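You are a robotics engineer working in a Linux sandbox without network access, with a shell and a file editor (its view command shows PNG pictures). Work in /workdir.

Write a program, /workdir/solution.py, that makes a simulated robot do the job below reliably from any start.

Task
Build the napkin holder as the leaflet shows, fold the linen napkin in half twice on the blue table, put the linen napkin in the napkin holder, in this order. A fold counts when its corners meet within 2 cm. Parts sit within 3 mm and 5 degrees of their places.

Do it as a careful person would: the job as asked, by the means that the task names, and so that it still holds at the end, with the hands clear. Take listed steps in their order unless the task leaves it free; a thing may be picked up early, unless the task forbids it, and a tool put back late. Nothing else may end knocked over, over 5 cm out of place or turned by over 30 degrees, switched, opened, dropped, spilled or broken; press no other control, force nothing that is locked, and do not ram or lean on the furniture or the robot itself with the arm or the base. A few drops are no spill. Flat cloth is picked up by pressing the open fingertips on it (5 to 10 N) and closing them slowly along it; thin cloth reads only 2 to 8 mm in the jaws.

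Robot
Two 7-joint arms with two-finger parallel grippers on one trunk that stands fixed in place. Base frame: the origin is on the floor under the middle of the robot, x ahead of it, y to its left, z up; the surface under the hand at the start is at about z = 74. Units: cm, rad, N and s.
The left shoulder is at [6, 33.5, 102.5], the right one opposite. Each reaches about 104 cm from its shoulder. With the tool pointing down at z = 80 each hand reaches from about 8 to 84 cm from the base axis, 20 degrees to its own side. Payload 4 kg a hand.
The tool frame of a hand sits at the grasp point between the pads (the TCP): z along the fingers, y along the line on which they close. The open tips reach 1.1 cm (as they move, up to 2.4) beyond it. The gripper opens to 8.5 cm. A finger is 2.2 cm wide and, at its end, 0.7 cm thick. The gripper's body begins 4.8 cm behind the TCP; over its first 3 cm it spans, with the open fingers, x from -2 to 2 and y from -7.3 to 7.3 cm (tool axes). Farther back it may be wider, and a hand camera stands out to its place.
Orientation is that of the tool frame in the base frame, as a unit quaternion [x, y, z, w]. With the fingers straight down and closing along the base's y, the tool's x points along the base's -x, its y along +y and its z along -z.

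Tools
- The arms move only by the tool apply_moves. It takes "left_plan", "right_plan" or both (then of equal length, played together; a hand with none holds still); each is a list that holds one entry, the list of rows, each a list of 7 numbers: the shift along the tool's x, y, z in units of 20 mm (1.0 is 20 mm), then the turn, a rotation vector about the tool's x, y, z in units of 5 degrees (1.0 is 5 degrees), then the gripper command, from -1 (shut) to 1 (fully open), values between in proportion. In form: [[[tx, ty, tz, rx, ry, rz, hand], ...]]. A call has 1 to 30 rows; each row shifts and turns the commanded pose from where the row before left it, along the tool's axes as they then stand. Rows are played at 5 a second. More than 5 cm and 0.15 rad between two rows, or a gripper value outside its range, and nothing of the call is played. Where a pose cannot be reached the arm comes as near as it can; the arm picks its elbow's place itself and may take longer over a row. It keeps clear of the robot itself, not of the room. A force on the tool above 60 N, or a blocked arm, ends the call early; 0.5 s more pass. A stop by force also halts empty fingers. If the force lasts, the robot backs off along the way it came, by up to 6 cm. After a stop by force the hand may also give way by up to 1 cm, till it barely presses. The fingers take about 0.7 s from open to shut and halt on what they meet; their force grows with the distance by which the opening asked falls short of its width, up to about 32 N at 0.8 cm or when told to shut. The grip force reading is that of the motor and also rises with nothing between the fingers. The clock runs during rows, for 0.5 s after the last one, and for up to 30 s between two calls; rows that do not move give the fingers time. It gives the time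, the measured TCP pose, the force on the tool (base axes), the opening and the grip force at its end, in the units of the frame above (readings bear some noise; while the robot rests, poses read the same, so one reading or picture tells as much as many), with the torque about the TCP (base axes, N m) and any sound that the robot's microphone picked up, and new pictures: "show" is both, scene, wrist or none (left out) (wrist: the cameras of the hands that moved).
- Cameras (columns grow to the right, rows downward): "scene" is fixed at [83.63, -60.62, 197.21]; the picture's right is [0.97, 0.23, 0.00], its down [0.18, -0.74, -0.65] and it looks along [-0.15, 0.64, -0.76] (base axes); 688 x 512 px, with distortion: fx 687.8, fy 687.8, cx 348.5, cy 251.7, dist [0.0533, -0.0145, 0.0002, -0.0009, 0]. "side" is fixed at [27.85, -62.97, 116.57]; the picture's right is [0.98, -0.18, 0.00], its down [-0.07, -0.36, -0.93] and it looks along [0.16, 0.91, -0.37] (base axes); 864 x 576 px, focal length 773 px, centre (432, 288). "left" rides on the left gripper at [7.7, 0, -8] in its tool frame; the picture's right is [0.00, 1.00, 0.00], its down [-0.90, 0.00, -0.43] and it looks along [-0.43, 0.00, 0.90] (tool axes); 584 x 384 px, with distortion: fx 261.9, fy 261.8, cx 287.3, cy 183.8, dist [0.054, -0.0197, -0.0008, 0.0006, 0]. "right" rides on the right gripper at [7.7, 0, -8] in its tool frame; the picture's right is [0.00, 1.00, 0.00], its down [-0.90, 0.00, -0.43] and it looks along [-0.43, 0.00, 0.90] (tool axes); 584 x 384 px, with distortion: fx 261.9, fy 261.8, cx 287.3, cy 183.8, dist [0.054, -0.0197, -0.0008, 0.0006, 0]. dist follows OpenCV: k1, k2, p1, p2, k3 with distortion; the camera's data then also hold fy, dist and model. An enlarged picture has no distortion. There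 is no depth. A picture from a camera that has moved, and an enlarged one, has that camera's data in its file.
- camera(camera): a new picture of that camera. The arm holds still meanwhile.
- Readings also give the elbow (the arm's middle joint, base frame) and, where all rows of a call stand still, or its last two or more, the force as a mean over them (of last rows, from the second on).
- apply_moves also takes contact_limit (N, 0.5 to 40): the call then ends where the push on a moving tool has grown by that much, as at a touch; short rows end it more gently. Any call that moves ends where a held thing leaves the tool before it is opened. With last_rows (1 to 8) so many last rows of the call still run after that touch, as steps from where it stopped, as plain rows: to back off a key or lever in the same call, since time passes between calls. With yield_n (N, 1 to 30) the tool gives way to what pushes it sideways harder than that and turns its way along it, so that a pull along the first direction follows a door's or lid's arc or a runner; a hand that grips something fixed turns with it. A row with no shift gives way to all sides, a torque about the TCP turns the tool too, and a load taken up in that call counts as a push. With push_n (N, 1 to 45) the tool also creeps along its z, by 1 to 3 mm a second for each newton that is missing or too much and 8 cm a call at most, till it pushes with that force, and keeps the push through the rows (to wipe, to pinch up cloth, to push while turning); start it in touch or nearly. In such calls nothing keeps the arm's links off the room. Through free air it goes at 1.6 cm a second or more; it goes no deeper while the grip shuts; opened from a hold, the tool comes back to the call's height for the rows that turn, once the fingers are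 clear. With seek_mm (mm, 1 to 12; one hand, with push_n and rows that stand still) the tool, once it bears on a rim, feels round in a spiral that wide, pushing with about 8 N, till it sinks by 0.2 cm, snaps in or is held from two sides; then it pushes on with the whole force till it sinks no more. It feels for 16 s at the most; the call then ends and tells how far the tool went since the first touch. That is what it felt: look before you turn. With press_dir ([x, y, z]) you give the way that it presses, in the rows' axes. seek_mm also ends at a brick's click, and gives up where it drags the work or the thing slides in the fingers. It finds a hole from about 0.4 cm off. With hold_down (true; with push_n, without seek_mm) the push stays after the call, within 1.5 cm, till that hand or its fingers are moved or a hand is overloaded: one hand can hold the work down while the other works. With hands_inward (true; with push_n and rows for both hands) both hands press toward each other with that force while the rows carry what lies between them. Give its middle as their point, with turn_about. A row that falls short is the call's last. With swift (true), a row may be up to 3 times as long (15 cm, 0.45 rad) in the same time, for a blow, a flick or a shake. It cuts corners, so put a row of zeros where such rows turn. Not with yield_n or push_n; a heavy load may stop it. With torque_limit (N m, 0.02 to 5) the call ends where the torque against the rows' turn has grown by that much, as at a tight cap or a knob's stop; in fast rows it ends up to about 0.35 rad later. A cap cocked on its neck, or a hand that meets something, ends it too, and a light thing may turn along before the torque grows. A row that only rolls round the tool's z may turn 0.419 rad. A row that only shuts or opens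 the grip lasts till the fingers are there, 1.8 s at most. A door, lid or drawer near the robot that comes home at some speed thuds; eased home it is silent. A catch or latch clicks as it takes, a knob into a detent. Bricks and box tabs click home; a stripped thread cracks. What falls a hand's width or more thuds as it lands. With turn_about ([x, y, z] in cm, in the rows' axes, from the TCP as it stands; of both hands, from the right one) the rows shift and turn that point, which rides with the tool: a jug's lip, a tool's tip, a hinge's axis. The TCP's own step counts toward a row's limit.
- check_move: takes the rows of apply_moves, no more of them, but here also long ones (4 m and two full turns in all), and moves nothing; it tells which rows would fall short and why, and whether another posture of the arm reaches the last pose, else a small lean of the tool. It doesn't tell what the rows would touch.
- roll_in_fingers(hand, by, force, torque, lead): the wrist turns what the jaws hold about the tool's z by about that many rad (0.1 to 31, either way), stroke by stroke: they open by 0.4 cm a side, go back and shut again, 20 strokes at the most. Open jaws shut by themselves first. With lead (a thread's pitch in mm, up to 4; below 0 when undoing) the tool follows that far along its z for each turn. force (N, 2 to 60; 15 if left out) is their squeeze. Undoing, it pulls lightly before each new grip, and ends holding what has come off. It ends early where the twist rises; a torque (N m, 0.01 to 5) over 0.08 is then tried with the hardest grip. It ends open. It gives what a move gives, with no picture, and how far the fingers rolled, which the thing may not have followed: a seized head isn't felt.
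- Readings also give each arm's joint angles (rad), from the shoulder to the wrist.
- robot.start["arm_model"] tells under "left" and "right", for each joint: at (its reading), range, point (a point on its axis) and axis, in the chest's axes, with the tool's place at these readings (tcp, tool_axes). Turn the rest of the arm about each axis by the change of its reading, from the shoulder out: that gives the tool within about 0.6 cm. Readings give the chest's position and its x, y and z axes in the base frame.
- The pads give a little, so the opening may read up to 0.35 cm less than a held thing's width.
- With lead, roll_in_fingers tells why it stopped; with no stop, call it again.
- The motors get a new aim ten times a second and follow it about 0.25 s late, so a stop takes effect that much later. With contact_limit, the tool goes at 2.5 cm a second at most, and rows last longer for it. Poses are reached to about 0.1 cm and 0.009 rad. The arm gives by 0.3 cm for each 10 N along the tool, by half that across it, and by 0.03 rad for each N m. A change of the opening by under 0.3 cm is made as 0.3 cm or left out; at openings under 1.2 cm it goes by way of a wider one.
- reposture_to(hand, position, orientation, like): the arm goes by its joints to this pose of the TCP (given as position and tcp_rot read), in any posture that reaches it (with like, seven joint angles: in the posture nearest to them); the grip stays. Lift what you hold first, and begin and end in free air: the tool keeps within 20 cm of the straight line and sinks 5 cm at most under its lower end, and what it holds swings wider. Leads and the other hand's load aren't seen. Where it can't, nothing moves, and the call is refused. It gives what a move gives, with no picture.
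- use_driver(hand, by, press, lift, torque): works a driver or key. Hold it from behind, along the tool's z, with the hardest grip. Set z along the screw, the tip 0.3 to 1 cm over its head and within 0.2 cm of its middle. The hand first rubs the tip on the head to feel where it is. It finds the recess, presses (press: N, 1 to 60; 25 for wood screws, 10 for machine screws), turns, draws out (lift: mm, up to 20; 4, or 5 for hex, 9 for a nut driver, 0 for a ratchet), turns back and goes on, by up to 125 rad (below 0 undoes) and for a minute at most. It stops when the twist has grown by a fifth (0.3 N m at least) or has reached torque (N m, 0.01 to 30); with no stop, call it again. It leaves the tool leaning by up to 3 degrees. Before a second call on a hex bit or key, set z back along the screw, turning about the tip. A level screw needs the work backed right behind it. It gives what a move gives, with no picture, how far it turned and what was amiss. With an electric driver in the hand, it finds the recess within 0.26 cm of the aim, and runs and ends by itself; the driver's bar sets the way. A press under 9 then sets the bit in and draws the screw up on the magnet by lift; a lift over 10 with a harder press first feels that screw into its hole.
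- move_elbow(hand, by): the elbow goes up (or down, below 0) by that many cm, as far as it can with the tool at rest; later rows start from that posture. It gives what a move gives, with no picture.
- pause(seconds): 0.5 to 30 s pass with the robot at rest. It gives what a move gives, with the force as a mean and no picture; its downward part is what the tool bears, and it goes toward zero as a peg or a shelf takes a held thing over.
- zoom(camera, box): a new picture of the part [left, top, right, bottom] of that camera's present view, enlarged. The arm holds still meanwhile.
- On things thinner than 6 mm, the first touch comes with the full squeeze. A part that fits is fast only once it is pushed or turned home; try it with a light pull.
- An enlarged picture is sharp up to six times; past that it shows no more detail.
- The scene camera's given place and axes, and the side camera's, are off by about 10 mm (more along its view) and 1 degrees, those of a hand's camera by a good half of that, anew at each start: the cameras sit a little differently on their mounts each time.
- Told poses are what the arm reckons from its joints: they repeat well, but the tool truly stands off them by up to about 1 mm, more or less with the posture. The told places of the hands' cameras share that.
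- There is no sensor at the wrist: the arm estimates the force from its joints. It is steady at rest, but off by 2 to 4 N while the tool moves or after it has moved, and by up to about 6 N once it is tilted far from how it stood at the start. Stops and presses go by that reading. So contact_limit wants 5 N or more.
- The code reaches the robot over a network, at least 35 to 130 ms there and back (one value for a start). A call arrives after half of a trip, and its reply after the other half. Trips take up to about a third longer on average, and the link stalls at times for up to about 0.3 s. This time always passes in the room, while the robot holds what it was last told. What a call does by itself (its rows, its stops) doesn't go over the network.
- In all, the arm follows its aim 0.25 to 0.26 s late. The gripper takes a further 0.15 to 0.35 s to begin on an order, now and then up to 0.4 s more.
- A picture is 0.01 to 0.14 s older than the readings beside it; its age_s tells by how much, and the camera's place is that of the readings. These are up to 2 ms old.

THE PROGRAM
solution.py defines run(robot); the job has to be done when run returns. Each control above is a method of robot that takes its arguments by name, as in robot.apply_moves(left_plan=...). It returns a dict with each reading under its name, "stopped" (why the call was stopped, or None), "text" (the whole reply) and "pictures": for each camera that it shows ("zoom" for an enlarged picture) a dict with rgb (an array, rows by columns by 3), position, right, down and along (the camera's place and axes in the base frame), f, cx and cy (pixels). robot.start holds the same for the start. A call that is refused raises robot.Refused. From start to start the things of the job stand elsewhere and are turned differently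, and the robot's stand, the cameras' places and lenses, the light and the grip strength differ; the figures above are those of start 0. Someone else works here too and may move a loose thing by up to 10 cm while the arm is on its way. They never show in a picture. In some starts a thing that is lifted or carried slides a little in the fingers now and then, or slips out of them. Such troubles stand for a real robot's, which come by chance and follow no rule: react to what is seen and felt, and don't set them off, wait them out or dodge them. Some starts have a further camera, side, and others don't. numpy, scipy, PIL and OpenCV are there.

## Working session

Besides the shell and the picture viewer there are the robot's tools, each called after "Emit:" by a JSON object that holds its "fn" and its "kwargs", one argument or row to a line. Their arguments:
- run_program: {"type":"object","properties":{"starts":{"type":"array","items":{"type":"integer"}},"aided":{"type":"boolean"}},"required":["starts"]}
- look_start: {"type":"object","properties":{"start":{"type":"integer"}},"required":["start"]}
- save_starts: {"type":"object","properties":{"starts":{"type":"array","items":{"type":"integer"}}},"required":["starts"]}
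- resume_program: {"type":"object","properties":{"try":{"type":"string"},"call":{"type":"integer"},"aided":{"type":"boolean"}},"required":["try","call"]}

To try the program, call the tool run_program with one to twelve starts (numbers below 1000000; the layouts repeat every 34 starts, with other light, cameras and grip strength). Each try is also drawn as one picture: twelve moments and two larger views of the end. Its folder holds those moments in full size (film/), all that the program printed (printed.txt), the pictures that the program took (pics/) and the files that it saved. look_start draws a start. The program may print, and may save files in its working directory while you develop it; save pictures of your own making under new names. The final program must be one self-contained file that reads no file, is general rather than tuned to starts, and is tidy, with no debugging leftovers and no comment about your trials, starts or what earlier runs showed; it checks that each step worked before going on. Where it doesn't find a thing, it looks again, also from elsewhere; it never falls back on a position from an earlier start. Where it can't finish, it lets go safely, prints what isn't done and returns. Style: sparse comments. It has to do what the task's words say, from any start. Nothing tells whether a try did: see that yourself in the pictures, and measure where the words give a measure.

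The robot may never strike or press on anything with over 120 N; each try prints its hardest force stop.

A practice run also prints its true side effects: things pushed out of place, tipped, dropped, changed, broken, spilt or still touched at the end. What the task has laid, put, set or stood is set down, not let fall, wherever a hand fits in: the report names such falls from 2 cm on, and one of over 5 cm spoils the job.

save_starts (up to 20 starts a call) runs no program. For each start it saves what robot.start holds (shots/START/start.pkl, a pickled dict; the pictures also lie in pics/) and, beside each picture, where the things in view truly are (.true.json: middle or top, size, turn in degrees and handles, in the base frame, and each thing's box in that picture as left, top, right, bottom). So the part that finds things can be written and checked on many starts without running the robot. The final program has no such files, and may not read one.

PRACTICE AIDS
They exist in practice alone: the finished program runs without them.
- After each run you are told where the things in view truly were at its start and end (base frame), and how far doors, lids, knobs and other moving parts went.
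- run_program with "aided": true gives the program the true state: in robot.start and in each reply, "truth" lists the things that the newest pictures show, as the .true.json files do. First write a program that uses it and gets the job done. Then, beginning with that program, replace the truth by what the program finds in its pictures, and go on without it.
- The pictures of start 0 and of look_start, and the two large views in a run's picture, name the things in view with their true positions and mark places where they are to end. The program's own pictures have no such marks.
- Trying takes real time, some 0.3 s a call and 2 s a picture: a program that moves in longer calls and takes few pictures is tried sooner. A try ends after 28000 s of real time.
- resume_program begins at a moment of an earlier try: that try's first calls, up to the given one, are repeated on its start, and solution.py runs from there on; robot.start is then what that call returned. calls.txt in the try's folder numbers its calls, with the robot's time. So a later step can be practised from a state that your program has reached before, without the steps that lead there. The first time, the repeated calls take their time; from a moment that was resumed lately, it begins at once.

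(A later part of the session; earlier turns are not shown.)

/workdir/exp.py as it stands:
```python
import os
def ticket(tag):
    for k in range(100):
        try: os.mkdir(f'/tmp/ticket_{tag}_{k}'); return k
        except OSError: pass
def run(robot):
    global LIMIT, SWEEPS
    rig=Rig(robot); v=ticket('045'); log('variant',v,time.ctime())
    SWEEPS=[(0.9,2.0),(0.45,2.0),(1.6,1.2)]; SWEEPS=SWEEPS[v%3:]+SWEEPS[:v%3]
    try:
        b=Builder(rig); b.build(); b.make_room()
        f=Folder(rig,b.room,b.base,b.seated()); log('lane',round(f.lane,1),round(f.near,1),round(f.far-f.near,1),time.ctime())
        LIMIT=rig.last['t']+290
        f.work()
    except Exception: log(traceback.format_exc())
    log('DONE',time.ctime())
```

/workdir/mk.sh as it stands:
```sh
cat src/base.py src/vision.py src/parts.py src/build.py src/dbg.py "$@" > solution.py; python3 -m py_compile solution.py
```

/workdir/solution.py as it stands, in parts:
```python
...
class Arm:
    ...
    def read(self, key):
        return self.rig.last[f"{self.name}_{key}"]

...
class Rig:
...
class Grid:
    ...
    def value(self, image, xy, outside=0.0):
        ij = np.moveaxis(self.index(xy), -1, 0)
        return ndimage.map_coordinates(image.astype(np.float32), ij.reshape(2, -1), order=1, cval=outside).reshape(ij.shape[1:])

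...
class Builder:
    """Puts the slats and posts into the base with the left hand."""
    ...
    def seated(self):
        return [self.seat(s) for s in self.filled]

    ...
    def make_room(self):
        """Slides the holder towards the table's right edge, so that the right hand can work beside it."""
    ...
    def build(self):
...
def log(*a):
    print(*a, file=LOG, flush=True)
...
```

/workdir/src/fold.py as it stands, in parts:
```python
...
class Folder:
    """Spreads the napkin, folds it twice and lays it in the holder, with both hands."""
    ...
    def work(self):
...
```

```bash
cd /workdir; sed -i "s/ticket('045')/ticket('046')/; s/+290/+350/" exp.py; sh mk.sh src/cloth.py src/fold.py exp.py; python3 -m pyflakes solution.py 2>&1 | head -20; python3 -c "import solution" ; grep -n "f.far" exp.py; cat src/build.py; cat src/parts.py; cat src/vision.py; cat sumry.py
```

```text
python3.13: No module named pyflakes
12:        f=Folder(rig,b.room,b.base,b.seated()); log('lane',round(f.lane,1),round(f.near,1),round(f.far-f.near,1),time.ctime())


def hand_points(p, R, width, dense=False):
    """Points on the fingers, the gripper's body, the camera and the wrist."""
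    y, tip = width / 2, tip_reach(width)
    half = [(x, y + dy, tip - dz) for x in (-1.1, 0, 1.1) for dy, dz in ((0, 0), (0.7, 0), (0.9, 1.5), (1.2, 3.2))]
    half += [(x, b, z) for x in (-2, 2) for b, z in ((y + 3.6, tip - 5), (7.3, -5.5), (7.3, -7.8))]
    half += [(10.5, 3, -7), (10.5, 3, -12), (5, 3, -6.5)] + [(x, b, z) for x, b in ((6, 0), (4, 4), (0, 6), (-4, 4), (-6, 0)) for z in (-14, -22)]
    if dense:
        half += [(x, b, z) for x in (-2, 2) for b in (1, 2.5, 4, 5.5) for z in (-4, -5.5, -7, -8.5)]
        half += [(x, b, z) for x, b in ((-4, 0), (-3.5, 2), (-2.5, 4)) for z in np.arange(-18, -9, 1.5)]
    return p + np.array(half + [(x, -b, z) for x, b, z in half]) @ R.T


class Builder:
    """Puts the slats and posts into the base with the left hand."""

    def __init__(self, rig):
        self.rig, self.arm = rig, rig.left
        self.base = self.room = self.held = self.origin = None
        self.loose, self.filled = [], []

    def free_sockets(self, size):
        return [s for s in (GROOVES if size is SLAT else HOLES) if s not in self.filled]

    def seat(self, socket):
        size, sunk = (POST, 1.2) if all(socket) else (SLAT, 0.9)
        centre = self.base.points(at(socket, (BASE[2] + size[2]) / 2 - sunk))
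        return Box(size, centre, self.base.axes @ turn(UP, 0 if socket[1] else math.pi / 2))

    def seated(self):
        return [self.seat(s) for s in self.filled]

    def view_from(self, arm, p, yaw, tilt=(0, 0)):
        rise = [(at(arm.p, 92), None)] if arm.p[2] < 90 else []
        arm.width = 8.5 if arm.p[2] >= 90 else arm.width
        arm.via(rise + [(p, down(yaw, tilt))])
        return arm.look()

    def circle(self, arm, centre, yaws):
        """Views of the base from different sides, heights and leans."""
        plan = zip(yaws, (96, 101, 95, 99), (6, -6, 7, -7), (0.0, -0.25, 0.1, -0.15))
        return [self.view_from(arm, at(centre + perp(heading(yaw)) * side - heading(yaw) * lean * 20, z), yaw, heading(yaw) * lean) for yaw, z, side, lean in plan]

    def survey(self):
        stations = [((50, 26, 102), -4.7), ((56, 45, 104), -3.1), ((48, 72, 102), -1.5), ((42, 58, 102), -0.1), ((44, 38, 102), -0.7)]
        if dist(self.arm.p, stations[0][0]) > dist(self.arm.p, stations[-2][0]):
            stations.reverse()
        return [self.view_from(self.arm, p, yaw) for p, yaw in stations]

    def get_bearings(self):
        left, right = self.rig.left, self.rig.right
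        first = [right.look()]
        for p, yaw in (((40, 10, 108), -0.1), ((50, -2, 108), -4.4), (None, None)):
            self.base = spot_base(first)
            if self.base or p is None:
                break
            first.append(self.view_from(right, p, yaw))
        if not self.base:
            raise Trouble("the holder's base was not found")
        centre = self.base.centre[:2]
        theirs = first + self.circle(right, centre, (-0.2, -1.4, -2.5, -3.4))
        right.go((26, -34, 108), down(-2.5))
        survey = self.survey()
        ours = self.circle(left, centre, (-4.7, -3.6, -2.4, -1.4))
        self.base, fixes, share = calibrate([ours + survey, theirs], spot_base(ours[-2:] + theirs[-2:]) or self.base)
        dbg('cal', self, share, fixes)
        if share < 0.6:
            raise Trouble("the cameras could not be checked against the base")
        left.fix, right.fix = fixes
        self.room = Room(survey + ours + theirs)
        self.find_parts(survey)

    def find_parts(self, views):
        grid = self.room.grid
        allowed = self.room.top & ~grid.fill(self.base.footprint(), 0.3)
        self.loose = []
        for size in (SLAT, POST):
            if self.free_sockets(size):
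                for box in spot_parts(grid, views, allowed, size, np.eye(3))[:len(self.free_sockets(size))]:
                    self.loose.append(box)
                    allowed &= ~grid.fill(box.footprint(), 0.8)
        dbg('parts', self)

    def find_base(self, views):
        rough = spot_base(views)
        if rough:
            rough = rough.shifted((0, 0, wrap(rough.yaw - self.base.yaw, math.pi / 2) - (rough.yaw - self.base.yaw)))
            self.base = rough
            return self.refit_base(views, (10, 5, 3, 2))
        return False

    def refit_base(self, views, spans=(5, 3, 2)):
        hidden = self.seated() + ([self.held_box()] if self.held else [])
        sockets = self.free_sockets(SLAT) + self.free_sockets(POST)
        base, share = fit(self.base.shifted, np.array([1, 1, 0.05]), lambda b, span: base_edges(views, b, span, sockets, hidden), spans)
        dbg('base', self, base, share)
        if share > 0.6:
            self.base = base
        return share > 0.6

    def held_box(self, held=None):
        held, p, R = held or self.held, self.arm.p, self.arm.R
        return Box(held.size, p + R @ held.centre, R @ held.axes)

    @staticmethod
    def tool_for(held, box):
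        R = box.axes @ held.axes.T
        return box.centre - R @ held.centre, R

    def cost(self, held, box, width, others):
        """How awkward it is to hold the box there with this grasp; infinite where it cannot be done."""
        p, R = self.tool_for(held, box)
        stretch, room = self.arm.stretch(p + 4 * UP, R), self.arm.wrist_room(p, R)
        points = hand_points(p, R, width)
        gap = min([self.room.leaflet_gap(points).min() - 1] + [o.gap(points).min() for o in others])
        if stretch > 0.5 or room < 0.4 or gap < -0.35:
            return math.inf
        return max(0, stretch + 2) * 0.4 + 4 * max(0, 0.5 - gap) + 2 * max(0, 0.8 - room)

    def goals(self, held):
        """The seats that this grasp can fill, with their cost."""
        out, turns = [], 2 if held.size is SLAT else 4
        for socket in self.free_sockets(held.size):
            for k in range(turns):
                goal = self.seat(socket).shifted((0, 0, 2 * math.pi * k / turns))
                out.append((self.cost(held, Box(goal.size, goal.centre + UP * 0.8, goal.axes), goal.size[1] + 0.8, self.seated()), socket, goal))
        return [g for g in out if g[0] < math.inf]

    def plan(self, parts):
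        """The part and the grasp that are easiest to take and to put in."""
        options = []
        for part in parts:
            slat = part.size is SLAT
            others = [o for o in self.loose if o is not part] + self.seated() + [self.base]
            for shift in (2.0, 3.5, 5.0, 6.5) if slat else (0.0,):
                for lean in (0, 0.15, -0.15, 0.3, -0.3, 0.45, -0.45):
                    R = down(math.pi, (lean, 0))
                    p = np.array([shift, 0, part.size[2] / 2 - 1.55]) - R[:, 2] * tip_reach(part.size[1])
                    held = Box(part.size, -R.T @ p, R.T)
                    goals = self.goals(held)
                    for k in range(0, 4, 2 if slat else 1):
                        box = part.shifted((0, 0, k * math.pi / 2))
                        take = self.cost(held, box, part.size[1] + 1.6, others) + 3 * abs(lean) + 0.1 * shift
                        roll = self.arm.unwound(*self.tool_for(held, box))
                        for put, socket, goal in goals:
                            swing = abs(self.arm.unwound(*self.tool_for(held, goal)) - roll)
                            options.append((take + put + 0.1 * swing, part, box, held))
        best = min(options, key=lambda o: o[0], default=(math.inf,))
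        return best[1:] if best[0] < math.inf else None

    def travel(self, p, R):
        """Goes over everything on the table, and turns only well away from the leaflet."""
        arm, z = self.arm, max(p[2], 86)
        limit = self.room.foot[0] - (14 if self.held and self.held.size is SLAT else 4)
        start, end = (np.array([min(q[0], limit), q[1], z]) for q in (arm.p, p))
        return arm.via([(at(arm.p, max(arm.p[2], z)), None), (start, None), (end, R), (at(p, z), R), (p, R)], level=True)

    def arrive(self, p, R):
        for _ in range(3):
            self.arm.go(p, R, step=2.5)
            if dist(self.arm.p, p) < 0.07 and np.linalg.norm(rotvec(self.arm.R.T @ R)) < 0.008:
                break

    def take(self, part, box, held):
        arm, width = self.arm, part.size[1]
        others = [o for o in self.loose if o is not part]
        p, R = self.tool_for(held, box)
        arm.width = width + 3
        self.travel(p + UP * 6.5, R)
        for _ in range(2):
            found, share = settle([arm.look()], box, (12, 6, 3, 2), others)
            dbg('part', self, found, share)
            if share < 0.6:
                return False
            shift, box = dist(found.centre, box.centre), found
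            p, R = self.tool_for(held, box)
            if shift < 0.6:
                break
            arm.go(p + UP * 6.5, R)
        arm.go(p + UP * 2.2, R, width=width + 1.6)
        if arm.go(p, R, step=0.6, contact_limit=8):
            arm.go(p + UP * 8)
            return False
        arm.grip(0)
        self.loose.remove(part)
        if abs(arm.opening - width) > 0.3:
            arm.grip(width + 1.6)
            arm.go(p + UP * 8)
            return False
        R = arm.R
        self.held = Box(part.size, R.T @ (box.centre - arm.p), R.T @ box.axes)
        self.origin = box
        arm.go(arm.p + UP * 7.5, step=2.5)
        dbg('lifted', self)
        return True

    def holding(self):
        if self.held and abs(self.arm.opening - self.held.size[1]) > 0.35:
            self.held = None
        return self.held is not None

    def put_in(self):
        arm = self.arm
        for _ in range(3):
            goals = self.goals(self.held) if self.holding() else []
            if not goals:
                return False
            roll = arm.unwound(arm.p, arm.R)
            _, socket, goal = min(goals, key=lambda g: g[0] + 0.1 * abs(arm.unwound(*self.tool_for(self.held, g[2])) - roll))
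            p, R = self.tool_for(self.held, goal)
            aside = at(unit(self.base.centre[:2] - goal.centre[:2]) * 4 + unit(R[:2, 0]) * 3, 0) if goal.size is SLAT else 0
            self.travel(p + UP * 7 + aside, R)
            if not self.holding():
                return False
            yaw = goal.yaw - self.base.yaw
            if self.refit_base([arm.look()]):
                goal = self.seat(socket)
                return self.insert(socket, goal.shifted((0, 0, self.base.yaw + yaw - goal.yaw)))
            arm.go(at(self.base.centre * 0.6 + arm.p * 0.4, 102))
            self.find_base([arm.look()])
        return False

    def insert(self, socket, goal):
        arm = self.arm
        p, R = self.tool_for(self.held, goal)
        sunk = BASE_TOP - goal.centre[2] + goal.size[2] / 2
        arm.go(p + UP * 7, R)
        self.arrive(p + UP * 3.2, R)
        dbg('hover', self, goal)
        if not self.holding():
            return False
        arm.via([(p + UP * (sunk + 0.3), R)] + [(p + UP * z, R) for z in np.arange(sunk + 0.1, -0.2, -0.21)], step=0.45, contact_limit=12)
        dbg('seek', self, goal)
        if arm.p[2] - p[2] > sunk - 0.35 and self.holding():
            arm.push(10, seek_mm=3.5)
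            dbg('seek', self, goal)
        if arm.p[2] - p[2] > sunk - 0.3 or not self.holding():
            arm.go(p + UP * 7, step=2)
            return False
        return self.press_home(socket, self.held_box(), goal)

    def press_home(self, socket, part, goal):
        """Lets go, and presses with the shut fingertips, whose height then tells whether the part is home."""
        arm, R = self.arm, self.arm.R
        arm.go(arm.p + UP * 0.1, width=goal.size[1] + 0.9)
        self.held = None
        lowest = R[:, 2] * tip_reach(0) + R[:, 0] * np.clip(-R[2, 0] * 8, -0.9, 0.9)
        p = at(part.centre, goal.centre[2] + goal.size[2] / 2) - lowest
        arm.via([(arm.p + UP * 3.2, None), (p + UP * 2.2, R)])
        arm.go(p + UP * 1.4, R, width=0)
        arm.go(p - UP * 0.9, R, step=0.3, contact_limit=7)
        arm.push(20)
        proud = arm.p[2] - p[2]
        dbg('press', self, goal, proud)
        arm.go(arm.p + UP * 5)
        if abs(proud) < 0.3:
            self.filled.append(socket)
        return abs(proud) < 0.3

    def set_down(self, box):
        arm = self.arm
        p, R = self.tool_for(self.held, box)
        self.travel(p + UP * 7.5, R)
        arm.go(p + UP * 3, R)
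        arm.go(p - UP * 0.6, R, step=0.4, contact_limit=9)
        arm.grip(box.size[1] + 1.6, rows=3)
        self.held = None
        arm.go(arm.p + UP * 7)
        self.loose.append(box)

    def make_room(self):
        """Slides the holder towards the table's right edge, so that the right hand can work beside it."""
        arm, corners = self.arm, self.base.footprint()
        shift = min(corners[:, 1].max() - 18, corners[:, 1].min() - self.room.right - 0.8)
        if shift < 1.5:
            return
        R = down(-math.pi / 2)
        start = p = at((self.base.centre[0], corners[:, 1].max() + 3.5), TABLE + 0.6 + tip_reach(8.5))
        while self.base.gap(hand_points(p, R, 8.5)).min() > 0.1 and p[1] > self.base.centre[1]:
            p = p - (0, 0.1, 0)
        arm.width = 8.5
        self.travel(start + UP * 8, R)
        arm.go(start, R, step=2)
        arm.go(p - (0, shift, 0), R, step=0.8)
        dbg('pushed', self, shift, arm.force)
        arm.via([(arm.p + (0, 1.5, 0), R), (arm.p + (0, 1.5, 12), R)])
        for yaw in (-1.6, -2.6, -0.9):
            if self.find_base([self.view_from(arm, at(self.base.centre[:2] - (0, shift), 102), yaw)]):
                return
        raise Trouble("the holder was not found again")

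    def build(self):
        self.get_bearings()
        for _ in range(20):
            size = SLAT if self.free_sockets(SLAT) else POST
            if not self.free_sockets(size):
                return
            plan = self.plan([b for b in self.loose if b.size is size])
            if not (plan and self.take(*plan) and self.put_in()):
                dbg('failed', self)
                self.misses = getattr(self, 'misses', 0) + 1
                if self.holding():
                    self.set_down(self.origin)
                else:
                    self.find_parts(self.survey())
                if self.misses > 2: break
        raise Trouble("the holder is not complete")


class Box:
    def __init__(self, size, centre, axes):
        self.size, self.centre, self.axes = size, np.asarray(centre, float), axes

    yaw = property(lambda self: angle_of(self.axes[:, 0]))

    def points(self, local):
        return self.centre + np.asarray(local, float) @ self.axes.T

    def shifted(self, x):
        """The box after a level move (x, y, yaw)."""
        return Box(self.size, self.centre + at(x, 0), turn(UP, x[2]) @ self.axes)
< truncated lines 325-393 >
..., span) gives; returns it and the share of edges that agree."""
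    x = np.zeros(len(prior))
    for span in spans:
        edges = find(model(x), span)

        def errors(x):
            box = model(x)
            return np.concatenate([e.errors(box) for e in edges] + [x / prior])
        x = optimize.least_squares(errors, x, loss="cauchy", f_scale=max(span / 4, 0.6), x_scale=prior, max_nfev=12).x
    agree = np.sum(np.abs(errors(x)[:-len(x)]) < 1.5)
    return model(x), agree / max(sum(e.count for e in edges), 12)


def outline_edges(views, box, span, hidden_by=()):
    return [Edges(v, box, box.outline(v), v.tint, span, 5, hidden_by) for v in views]


def base_edges(views, base, span, sockets, hidden_by=()):
    if span > 5:
        return outline_edges(views, base, span, hidden_by)
    return [Edges(v, base, top_marks(sockets), v.shade, span, 1.2, hidden_by) for v in views]


def match(grid, image, length, width, margin, angles):
    """For each cell, how well a rectangle there covers the image and leaves its margin free, and at which angle."""
    n = math.ceil((math.hypot(length, width) / 2 + margin + 0.5) / grid.cell)
    xy = np.stack(np.mgrid[-n:n + 1, -n:n + 1], -1) * grid.cell
    scores = []
    for a in angles:
        out = np.maximum(np.abs(xy @ heading(a)) - length / 2, np.abs(xy @ perp(heading(a))) - width / 2)
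        inside, ring = np.clip(-out / grid.cell, 0, 1), (out > 0.4) & (out < 0.4 + margin)
        scores.append(cv2.filter2D(image, -1, inside / inside.sum() - 0.6 * ring / ring.sum(), borderType=cv2.BORDER_CONSTANT))
    return np.max(scores, 0), np.asarray(angles)[np.argmax(scores, 0)]


def spot_base(views):
    """The base as a wooden square with blue around it, or None."""
    grid = Grid((15, -30), (95, 70), 0.4)
    layers = [grid.seen(v, np.clip((v.warm - 0.1) / 0.15, -1, 1), BASE_TOP) for v in views]
    wood = sum(m * ok for m, ok in layers) / np.maximum(sum(ok for _, ok in layers), 1).astype(np.float32)
    score, angle = match(grid, wood, BASE[0], BASE[1], 1.5, np.radians(np.arange(0, 90, 3)))
    k = np.unravel_index(np.argmax(score), score.shape)
    return Box(BASE, at(grid.xy[k], TABLE + BASE[2] / 2), turn(UP, angle[k])) if score[k] > 0.8 else None


def face_open_side(views, base):
    """Turns the base's frame so that +x is the side without a groove."""
    def contrast(box):
        t = np.linspace(-9, 9, 19)
        groove, board = (box.points(np.c_[np.full(19, x), t, np.full(19, 0.8)]) for x in (SOCKET, SOCKET - 2))
        seen = [v.sample(v.free, v.project(groove)) > 0.99 for v in views]
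        steps = np.concatenate([(v.sample(v.shade, v.project(board)) - v.sample(v.shade, v.project(groove)))[ok] for v, ok in zip(views, seen)])
        return np.median(np.abs(steps)) if len(steps) else np.inf
    return min((base.shifted((0, 0, k * math.pi / 2)) for k in range(4)), key=contrast)


def calibrate(groups, base):
    """Fits the base together with the mounting error of each group's camera."""
    prior = np.array([3, 3, 0.3] + [0.7, 0.7, 0.7, 0.02, 0.02, 0.02] * len(groups))
    views = sum(groups, [])

    def model(x, start):
        for k, group in enumerate(groups):
            for v in group:
                v.mount(fixes[k] + x[3 + 6 * k:9 + 6 * k])
        model.x = x
        return start.shifted(x)
    fixes = np.zeros((len(groups), 6))
    base, _ = fit(lambda x: model(x, base), prior, lambda b, span: outline_edges(views, b, span), (18, 10, 6))
    fixes = fixes + model.x[3:].reshape(-1, 6)
    base = face_open_side(views, base)
    base, share = fit(lambda x: model(x, base), prior, lambda b, span: base_edges(views, b, span, HOLES + GROOVES), (4, 2, 2))
    return base, fixes + model.x[3:].reshape(-1, 6), share


def occupied(grid, views, heights):
    """From -1 to 1: whether something other than the blue top fills these heights over each cell in every view."""
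    layers = [grid.seen(v, v.thing, TABLE + z) for v in views for z in heights]
    lowest = np.sort([np.where(ok, m, 1) for m, ok in layers], 0)[:len(heights)].mean(0)
    return np.where(sum(ok for _, ok in layers) > len(heights), lowest, -1).astype(np.float32)


def settle(views, box, spans=(6, 3, 2), hidden_by=()):
    return fit(box.shifted, np.array([1.5, 1.5, 0.5]), lambda b, span: outline_edges(views, b, span, hidden_by), spans)


def spot_parts(grid, views, allowed, size, axes):
    """Boxes of this size and attitude that rest on the table, the best seen first."""
    extent, found = np.abs(axes) @ size, []
    filled = occupied(grid, views, np.linspace(0.3, extent[2] - 0.4, 3))
    score, angle = match(grid, filled, extent[0], extent[1], 0.8, np.arange(0, math.pi, 0.1 if extent[0] < 10 else 0.04))
    score[~allowed] = 0
    for _ in range(14):
        k = np.unravel_index(np.argmax(score), score.shape)
        if score[k] < 0.8:
            break
        box = Box(size, at(grid.xy[k], TABLE + extent[2] / 2), turn(UP, angle[k]) @ axes)
        box, share = settle(views, box)
        if share > 0.55 and share + score[k] > 1.8:
            found.append((share + score[k], box))
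        score[grid.fill(box.footprint(), 1.2 + extent[1] / 2)] = 0
    return [box for _, box in sorted(found, key=lambda f: -f[0])]


class Room:
    """The table top, and the leaflet that leans back at its far side."""

    def __init__(self, views):
        self.grid = grid = Grid((14, -22), (96, 112), 0.3)
        blue = np.any([(m < -0.5) & ok for m, ok in (grid.seen(v, v.thing, TABLE) for v in views)], 0)
        blue = largest(grid.grown(grid.grown(blue, -0.7), 0.7))
        self.near = float(np.percentile(grid.xy[np.argmax(blue, 0), 0, 0][blue.any(0)], 20))
        self.right = float(np.percentile(grid.xy[0, np.argmax(blue, 1), 1][blue.any(1)], 20))
        self.foot, self.back = self.find_leaflet(views, blue)
        level = np.dstack([grid.xy, np.full(blue.shape, TABLE)])
        self.top = np.all((grid.xy > (self.near, self.right)) & (grid.xy < (self.near + 64, 100)), -1) & (self.leaflet_gap(level) > 0.3)

    def find_leaflet(self, views, blue):
        """The middle of the leaflet's foot, a bright edge of known length, and the way that it leans."""
        grid = self.grid
        layers = [grid.seen(v, v.colour[..., 0].copy(), TABLE) for v in views]
        red = np.ma.median(np.ma.array([m for m, _ in layers], mask=[~ok for _, ok in layers]), 0)
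        paper = np.clip((red - np.ma.median(red[blue])) / 6, 0, 1).filled(0.3).astype(np.float32)
        xy = np.stack(np.mgrid[-50:51, -90:91], -1) * grid.cell
        angles, scores = np.arange(-0.4, 0.4, 0.02), []
        for a in angles:
            deep, wide = xy @ heading(a), np.abs(xy @ perp(heading(a))) - LEAFLET / 2
            zones = [(0, 1.5, wide < 0, 1), (0, 7, wide < 0, 1), (-1.5, 0, wide < 0, -1), (0, 2, (wide > 0) & (wide < 3), -0.4)]
            masks = [((deep > lo) & (deep < hi) & side, weight) for lo, hi, side, weight in zones]
            scores.append(cv2.filter2D(paper, -1, sum(m * w / m.sum() for m, w in masks)))
        likely = (np.abs(grid.xy[..., 0] - self.near - 44) < 14) & (np.abs(grid.xy[..., 1] - 45) < 25)
        k, i, j = np.unravel_index(np.argmax(np.array(scores) - 9 * ~likely), (len(angles), *blue.shape))
        return grid.xy[i, j], heading(angles[k])

    def leaflet_gap(self, P):
        d = np.asarray(P, float) - at(self.foot, TABLE)
        return np.max([d @ at(-0.81 * self.back, 0.59), np.abs(d[..., :2] @ perp(self.back)) - LEAFLET / 2, d[..., 2] - 27], 0)


def largest(mask):
    blobs, n = ndimage.label(mask)
    return blobs == 1 + np.argmax(np.bincount(blobs.ravel())[1:]) if n else mask


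TABLE = 74.0
BASE, SLAT, POST = np.array([27.8, 27.8, 1.8]), np.array([21.2, 1.2, 3.6]), np.array([2.0, 2.0, 4.8])
BASE_TOP, SOCKET, CHAMFER, LEAFLET = TABLE + 1.8, 12.2, 0.1, 42.5


class View:
    """One picture with its camera; fix is the camera's mounting error (shift, turn) in its own axes."""

    def __init__(self, pic, fix=None, opening=None):
        self.rgb = np.asarray(pic["rgb"])
        self.told = np.array(pic["position"], float), Rot.from_matrix(np.array([pic[k] for k in ("right", "down", "along")], float).T).as_matrix()
        self.K = np.array([[pic["f"], 0, pic["cx"] - 0.5], [0, pic.get("fy", pic["f"]), pic["cy"] - 0.5], [0, 0, 1]])
        self.lens = np.array(pic.get("dist", np.zeros(5)), float)
        self.mount(np.zeros(6) if fix is None else fix)
        img = cv2.GaussianBlur(self.rgb.astype(np.float32), (0, 0), 0.7)
        r, g, b = cv2.split(img)
        self.light = r + g + b
        self.shade = np.sqrt(self.light)
        self.tint = r - b
        self.warm = (r - b) / (r + b + 12)
        self.colour = np.sqrt(img)
        # Sun bleaches the blue top to white, so bright pixels must be truly warm to count as a thing.
        self.thing = np.clip((self.warm - np.interp(self.light, (420, 660), (-0.08, 0.015))) / np.interp(self.light, (420, 700), (0.06, 0.02)), -1, 1).astype(np.float32)
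        self.free = np.ones(r.shape, np.float32)
        if opening is not None:
            self.hide_hand(opening)

    def mount(self, fix):
        self.pos = self.told[0] + self.told[1] @ fix[:3]
        self.axes = self.told[1] @ Rot.from_rotvec(fix[3:]).as_matrix()

    def pixels(self, X):
        z = np.maximum(X[..., 2], 1e-3)
        x, y = np.clip(X[..., 0] / z, -1.5, 1.5), np.clip(X[..., 1] / z, -1.5, 1.5)
        k1, k2, p1, p2, k3 = self.lens
        s = x * x + y * y
        radial = 1 + s * (k1 + s * (k2 + s * k3))
        u = x * radial + 2 * p1 * x * y + p2 * (s + 2 * x * x)
        v = y * radial + p1 * (s + 2 * y * y) + 2 * p2 * x * y
        return np.stack([u * self.K[0, 0] + self.K[0, 2], v * self.K[1, 1] + self.K[1, 2]], -1)

    def project(self, P):
        return self.pixels((np.asarray(P, float) - self.pos) @ self.axes)

    def rays(self, uv):
        n = cv2.undistortPoints(np.asarray(uv, float).reshape(-1, 1, 2), self.K, self.lens).reshape(-1, 2)
        return np.c_[n, np.ones(len(n))] @ self.axes.T

    def ground(self, uv, z):
        d = self.rays(uv)
        return self.pos + d * ((z - self.pos[2]) / np.minimum(d[:, 2], -1e-3))[:, None]

    def hide_hand(self, opening):
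        """Masks the fingers and their links, which the hand's own camera always sees."""
        to_camera = np.array([[0, 1, 0], [-0.903, 0, -0.43], [-0.43, 0, 0.903]])
        y, tip = opening / 2, tip_reach(opening)
        for side in (1, -1):
            for box in ([(1.3, y - 0.25, tip + 0.3), (1.3, y + 1.0, tip + 0.3), (1.4, y - 0.3, tip - 4), (1.4, y + 1.5, tip - 4)],
                        [(1.7, y - 0.1, tip - 3.4), (1.7, y + 2.0, tip - 3.2), (2.2, y + 3.6, tip - 4.6), (2.2, 8.0, -7.0), (2.2, 0.3, -7.5)]):
                pts = np.array([(s * a, side * b, c) for a, b, c in box for s in (1, -1)])
                uv = self.project(self.told[0] + (pts - [7.7, 0, -8]) @ to_camera.T @ self.told[1].T)
                cv2.fillConvexPoly(self.free, cv2.convexHull(uv.astype(np.int32)), 0)
        self.free = cv2.erode(self.free, np.ones((13, 13), np.uint8))

    def covers(self, box, uv, margin=3):
        hull = cv2.convexHull(self.project(box.corners()).astype(np.float32))
        return np.array([cv2.pointPolygonTest(hull, (float(u), float(v)), True) > -margin for u, v in uv])

    def sample(self, image, uv, outside=0.0):
        uv = np.asarray(uv, np.float32)
        grid = uv if uv.ndim == 3 else uv.reshape(-1, 1, 2)
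        out = cv2.remap(image, grid[..., 0], grid[..., 1], cv2.INTER_LINEAR, borderValue=outside)
        return out.reshape(uv.shape[:-1] + image.shape[2:])


class Grid:
    """A level map of the table: rows run along x, columns along y."""

    def __init__(self, lo, hi, cell):
        self.lo, self.cell = np.array(lo, float), cell
        self.xy = np.stack(np.meshgrid(np.arange(lo[0], hi[0], cell), np.arange(lo[1], hi[1], cell), indexing="ij"), -1)

    def seen(self, view, image, z):
        """The image laid on the plane z, and where the view covers it."""
        uv = view.project(np.dstack([self.xy, np.full(self.xy.shape[:2], z)]))
        return view.sample(image, uv), view.sample(view.free, uv) > 0.99

    def index(self, xy):
        return (np.asarray(xy, float)[..., :2] - self.lo) / self.cell

    def value(self, image, xy, outside=0.0):
        ij = np.moveaxis(self.index(xy), -1, 0)
        return ndimage.map_coordinates(image.astype(np.float32), ij.reshape(2, -1), order=1, cval=outside).reshape(ij.shape[1:])

    def fill(self, polygon, grow=0.0):
        mask = np.zeros(self.xy.shape[:2], np.uint8)
        cv2.fillPoly(mask, [np.round(self.index(polygon)[:, ::-1] * 16).astype(np.int32)], 1, shift=4)
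        return self.grown(mask > 0, grow) if grow else mask > 0

    def depth(self, mask):
        return cv2.distanceTransform(mask.astype(np.uint8), cv2.DIST_L2, 5) * self.cell

    def grown(self, mask, by):
        return self.depth(~mask) <= by if by > 0 else self.depth(mask) > -by
import sys,re,glob
run=sys.argv[1]; mode=sys.argv[2] if len(sys.argv)>2 else 'f'
for d in sorted(glob.glob(f'runs/{run}_start*'),key=lambda d:int(d.split('start')[1])):
    L=open(d+'/log.txt').read().split('\n'); s=d.split('start')[1]
    head=' '.join(l.split(' Fri')[0].split(' Sat')[0][:26] for l in L if l.startswith(('variant','lane')))
    if mode=='s':
        o=[]
        for l in L:
            m=re.match(r'\[(\d+)s c(\d+) v(\d+)\] (\S+) ?(.*)',l)
            if m:
                t,r=m[4],m[5]
                if t=='seen': o.append(f"v{m[3]}:{float(r.split()[1]):.2f}")
                elif t=='round': o.append('D' if int(r) else 'S')
                elif t=='mishap': o.append('!'+r.replace('the napkin was ','')[:9]+r[r.rfind(' w '):].replace(' w ','/').replace(' ','/'))
                elif t=='sweep': o.append('~'+r.split(',')[0][1:])
                elif t=='flat': o.append('FLAT')
                elif t=='end': o.append('END')
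            elif 'TEXT' in l: o.append('T'+l.split()[1][0]+''.join(re.findall(r'joint (\d)',l)))
            elif 'Trouble:' in l or 'Error' in l: o.append(l[-30:])
        print(s,head,' '.join(o))
    else:
        print('==',s,head); pin=''
        for l in L:
            m=re.match(r'\[(\d+)s c(\d+) v(\d+)\] (\S+) ?(.*)',l)
            if not m: continue
            t,r=m[4],m[5]
            if t=='pinched': pin='pin '+' '.join(f'{a}/{b}' for a,b in re.findall(r'lean (\S+) F \S+ w (\S+)',r))
            if t=='unjam': pin+=' U'+r
            k=re.search(r'F[12] .*',r)
            if k and t in('hung','seen','end'):
                sz=re.search(r'size (\S+ \S+)',r); kk=re.sub(r' +',' ',k[0]).replace('[ ','[').replace(' ]',']')
                if 'F1' in kk: kk=kk.split(' z ')[0]
                else: kk=kk.split(' z ')[0] if t=='hung' else kk.split(' top')[0]
                if t=='hung' and 'F1' in kk: continue
                print(f' c{m[2]} v{m[3]}',t,sz[1] if sz else pin if t=='hung' else '',kk)
```

```bash
cd /workdir; cat > exp.py <<'E'
import os
def ticket(tag):
    for k in range(100):
        try: os.mkdir(f'/tmp/ticket_{tag}_{k}'); return k
        except OSError: pass
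def run(robot):
    global LIMIT
    rig=Rig(robot); v=ticket('046'); log('variant',v,time.ctime())
    try:
        b=Builder(rig); b.build(); b.make_room()
        f=Folder(rig,b.room,b.base,b.seated()); log('lane',round(f.lane,1),round(f.near,1),time.ctime())
        LIMIT=rig.last['t']+330
        f.work()
    except Exception: log(traceback.format_exc())
    log('DONE',time.ctime())
E
sh mk.sh src/cloth.py src/fold.py exp.py; cat > undef.py <<'E'
import ast,builtins,sys,re
src=open('solution.py').read(); t=ast.parse(src)
names={n.id for n in ast.walk(t) if isinstance(n,ast.Name) and isinstance(n.ctx,ast.Store)}|{n.name for n in ast.walk(t) if isinstance(n,(ast.FunctionDef,ast.ClassDef))}|{a.arg for n in ast.walk(t) if isinstance(n,ast.arguments) for a in n.args+n.kwonlyargs+([n.vararg] if n.vararg else [])+([n.kwarg] if n.kwarg else [])}|{(a.asname or a.name) for n in ast.walk(t) if isinstance(n,(ast.Import,ast.ImportFrom)) for a in n.names}|{n.name for n in ast.walk(t) if isinstance(n,ast.ExceptHandler)}
print('undefined',{n.id for n in ast.walk(t) if isinstance(n,ast.Name) and n.id not in names and not hasattr(builtins,n.id)})
attrs={n.attr for n in ast.walk(t) if isinstance(n,ast.Attribute) and isinstance(n.ctx,ast.Store)}|names
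print('self.?',{n.attr for n in ast.walk(t) if isinstance(n,ast.Attribute) and isinstance(n.value,ast.Name) and n.value.id in('self','outline','arm','rig','grid','view','left','right','room') and n.attr not in attrs})
defs=[n.name for n in ast.walk(t) if isinstance(n,(ast.FunctionDef,ast.ClassDef))]
print('unused',[d for d in defs if len(re.findall(r'\b'+d+r'\b',src))<2])
E
python3 undef.py; sed -n 8,85p src/parts.py
```

```text
undefined {'SWEEPS'}
self.? set()
unused []

    def points(self, local):
        return self.centre + np.asarray(local, float) @ self.axes.T

    def shifted(self, x):
        """The box after a level move (x, y, yaw)."""
        return Box(self.size, self.centre + at(x, 0), turn(UP, x[2]) @ self.axes)

    def corners(self):
        return self.points(np.array(list(np.ndindex(2, 2, 2))) * self.size - self.size / 2)

    def footprint(self):
        return cv2.convexHull(self.corners()[:, :2].astype(np.float32))[:, 0]

    def gap(self, P):
        outside = np.abs((np.asarray(P, float) - self.centre) @ self.axes) - self.size / 2
        return np.linalg.norm(np.maximum(outside, 0), axis=-1) + np.minimum(outside.max(-1), 0)

    def outline(self, view):
        """Points on the outline as the view sees it, with the edge's direction and the way inward."""
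        eye, half, e, out = (view.pos - self.centre) @ self.axes, self.size / 2, np.eye(3), []
        for k, i, j in ((0, 1, 2), (1, 2, 0), (2, 0, 1)):
            for a, b in ((1, 1), (1, -1), (-1, 1), (-1, -1)):
                if (a * eye[i] > half[i]) != (b * eye[j] > half[j]):
                    edge = a * half[i] * e[i] + b * half[j] * e[j]
                    out += [(edge + t * e[k], e[k], -edge) for t in np.linspace(0.25 - half[k], half[k] - 0.25, 5 + int(half[k]))]
        return np.array(out)


HOLES = [(a * SOCKET, b * SOCKET) for a in (1, -1) for b in (1, -1)]
GROOVES = [(0, SOCKET), (0, -SOCKET), (-SOCKET, 0)]


def top_marks(sockets):
    """Points on the rims of the base and of these sockets, in the base's frame, whose +x is the open side."""
    out = []
    for c in [(0, 0)] + sockets:
        size = (2.02, 2.02) if all(c) else (21.23, 1.25) if c[1] else (1.25, 21.23) if c[0] else BASE[:2]
        for n in np.array([(1, 0), (-1, 0), (0, 1), (0, -1)]):
            across, along = np.abs(n) @ size, np.abs(perp(n)) @ size
            out += [(at(c + n * across / 2 + perp(n) * t, BASE[2] / 2 - CHAMFER), at(perp(n), 0), at(n if any(c) else -n, 0))
                    for t in np.linspace(0.35 - along / 2, along / 2 - 0.35, 5 + int(along / 2))]
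    return np.array(out)


class Edges:
    """For marks on a box, the nearest places in a picture where the image rises in the marks' direction."""

    def __init__(self, view, box, marks, image, span, least, hidden_by=()):
        P, along, inward = box.points(marks[:, 0]), marks[:, 1] @ box.axes.T, marks[:, 2] @ box.axes.T
        uv = view.project(P)
        t = view.project(P + 0.05 * along) - uv
        n = np.stack([-t[:, 1], t[:, 0]], 1) / (np.linalg.norm(t, axis=1, keepdims=True) + 1e-9)
        n *= np.sign(np.sum(n * (view.project(P + 0.05 * inward) - uv), 1))[:, None]
        s = np.arange(-span - 1, span + 1.01, 0.5)
        line = uv[:, None] + s[None, :, None] * n[:, None]
        profile = view.sample(image, line)
        rise = profile[:, 4:] - profile[:, :-4]
        if rise.ndim == 3:
            rise = np.linalg.norm(rise, axis=2)
        k = np.clip(np.argmax(rise * (1 - 0.3 * (s[2:-2] / span) ** 2), 1), 1, rise.shape[1] - 2)
        a, b, c = (rise[np.arange(len(k)), k + d] for d in (-1, 0, 1))
        offset = s[2:-2][k] + 0.25 * np.clip((a - c) / np.minimum(a - 2 * b + c, -1e-6), -2, 2)
        visible = view.sample(view.free, line[:, [0, -1]]).min(1) > 0.99
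        for other in hidden_by:
            visible &= ~view.covers(other, uv)
        ok = visible & (b > least)
        self.view, self.count = view, int(visible.sum())
        self.local, self.uv, self.n = marks[ok, 0], (uv + offset[:, None] * n)[ok], n[ok]

    def errors(self, box):
        return np.sum((self.view.project(box.points(self.local)) - self.uv) * self.n, 1)


def fit(model, prior, find, spans):
    """Fits model(x), a box, to the edges that find(box, span) gives; returns it and the share of edges that agree."""
    x = np.zeros(len(prior))
    for span in spans:
```

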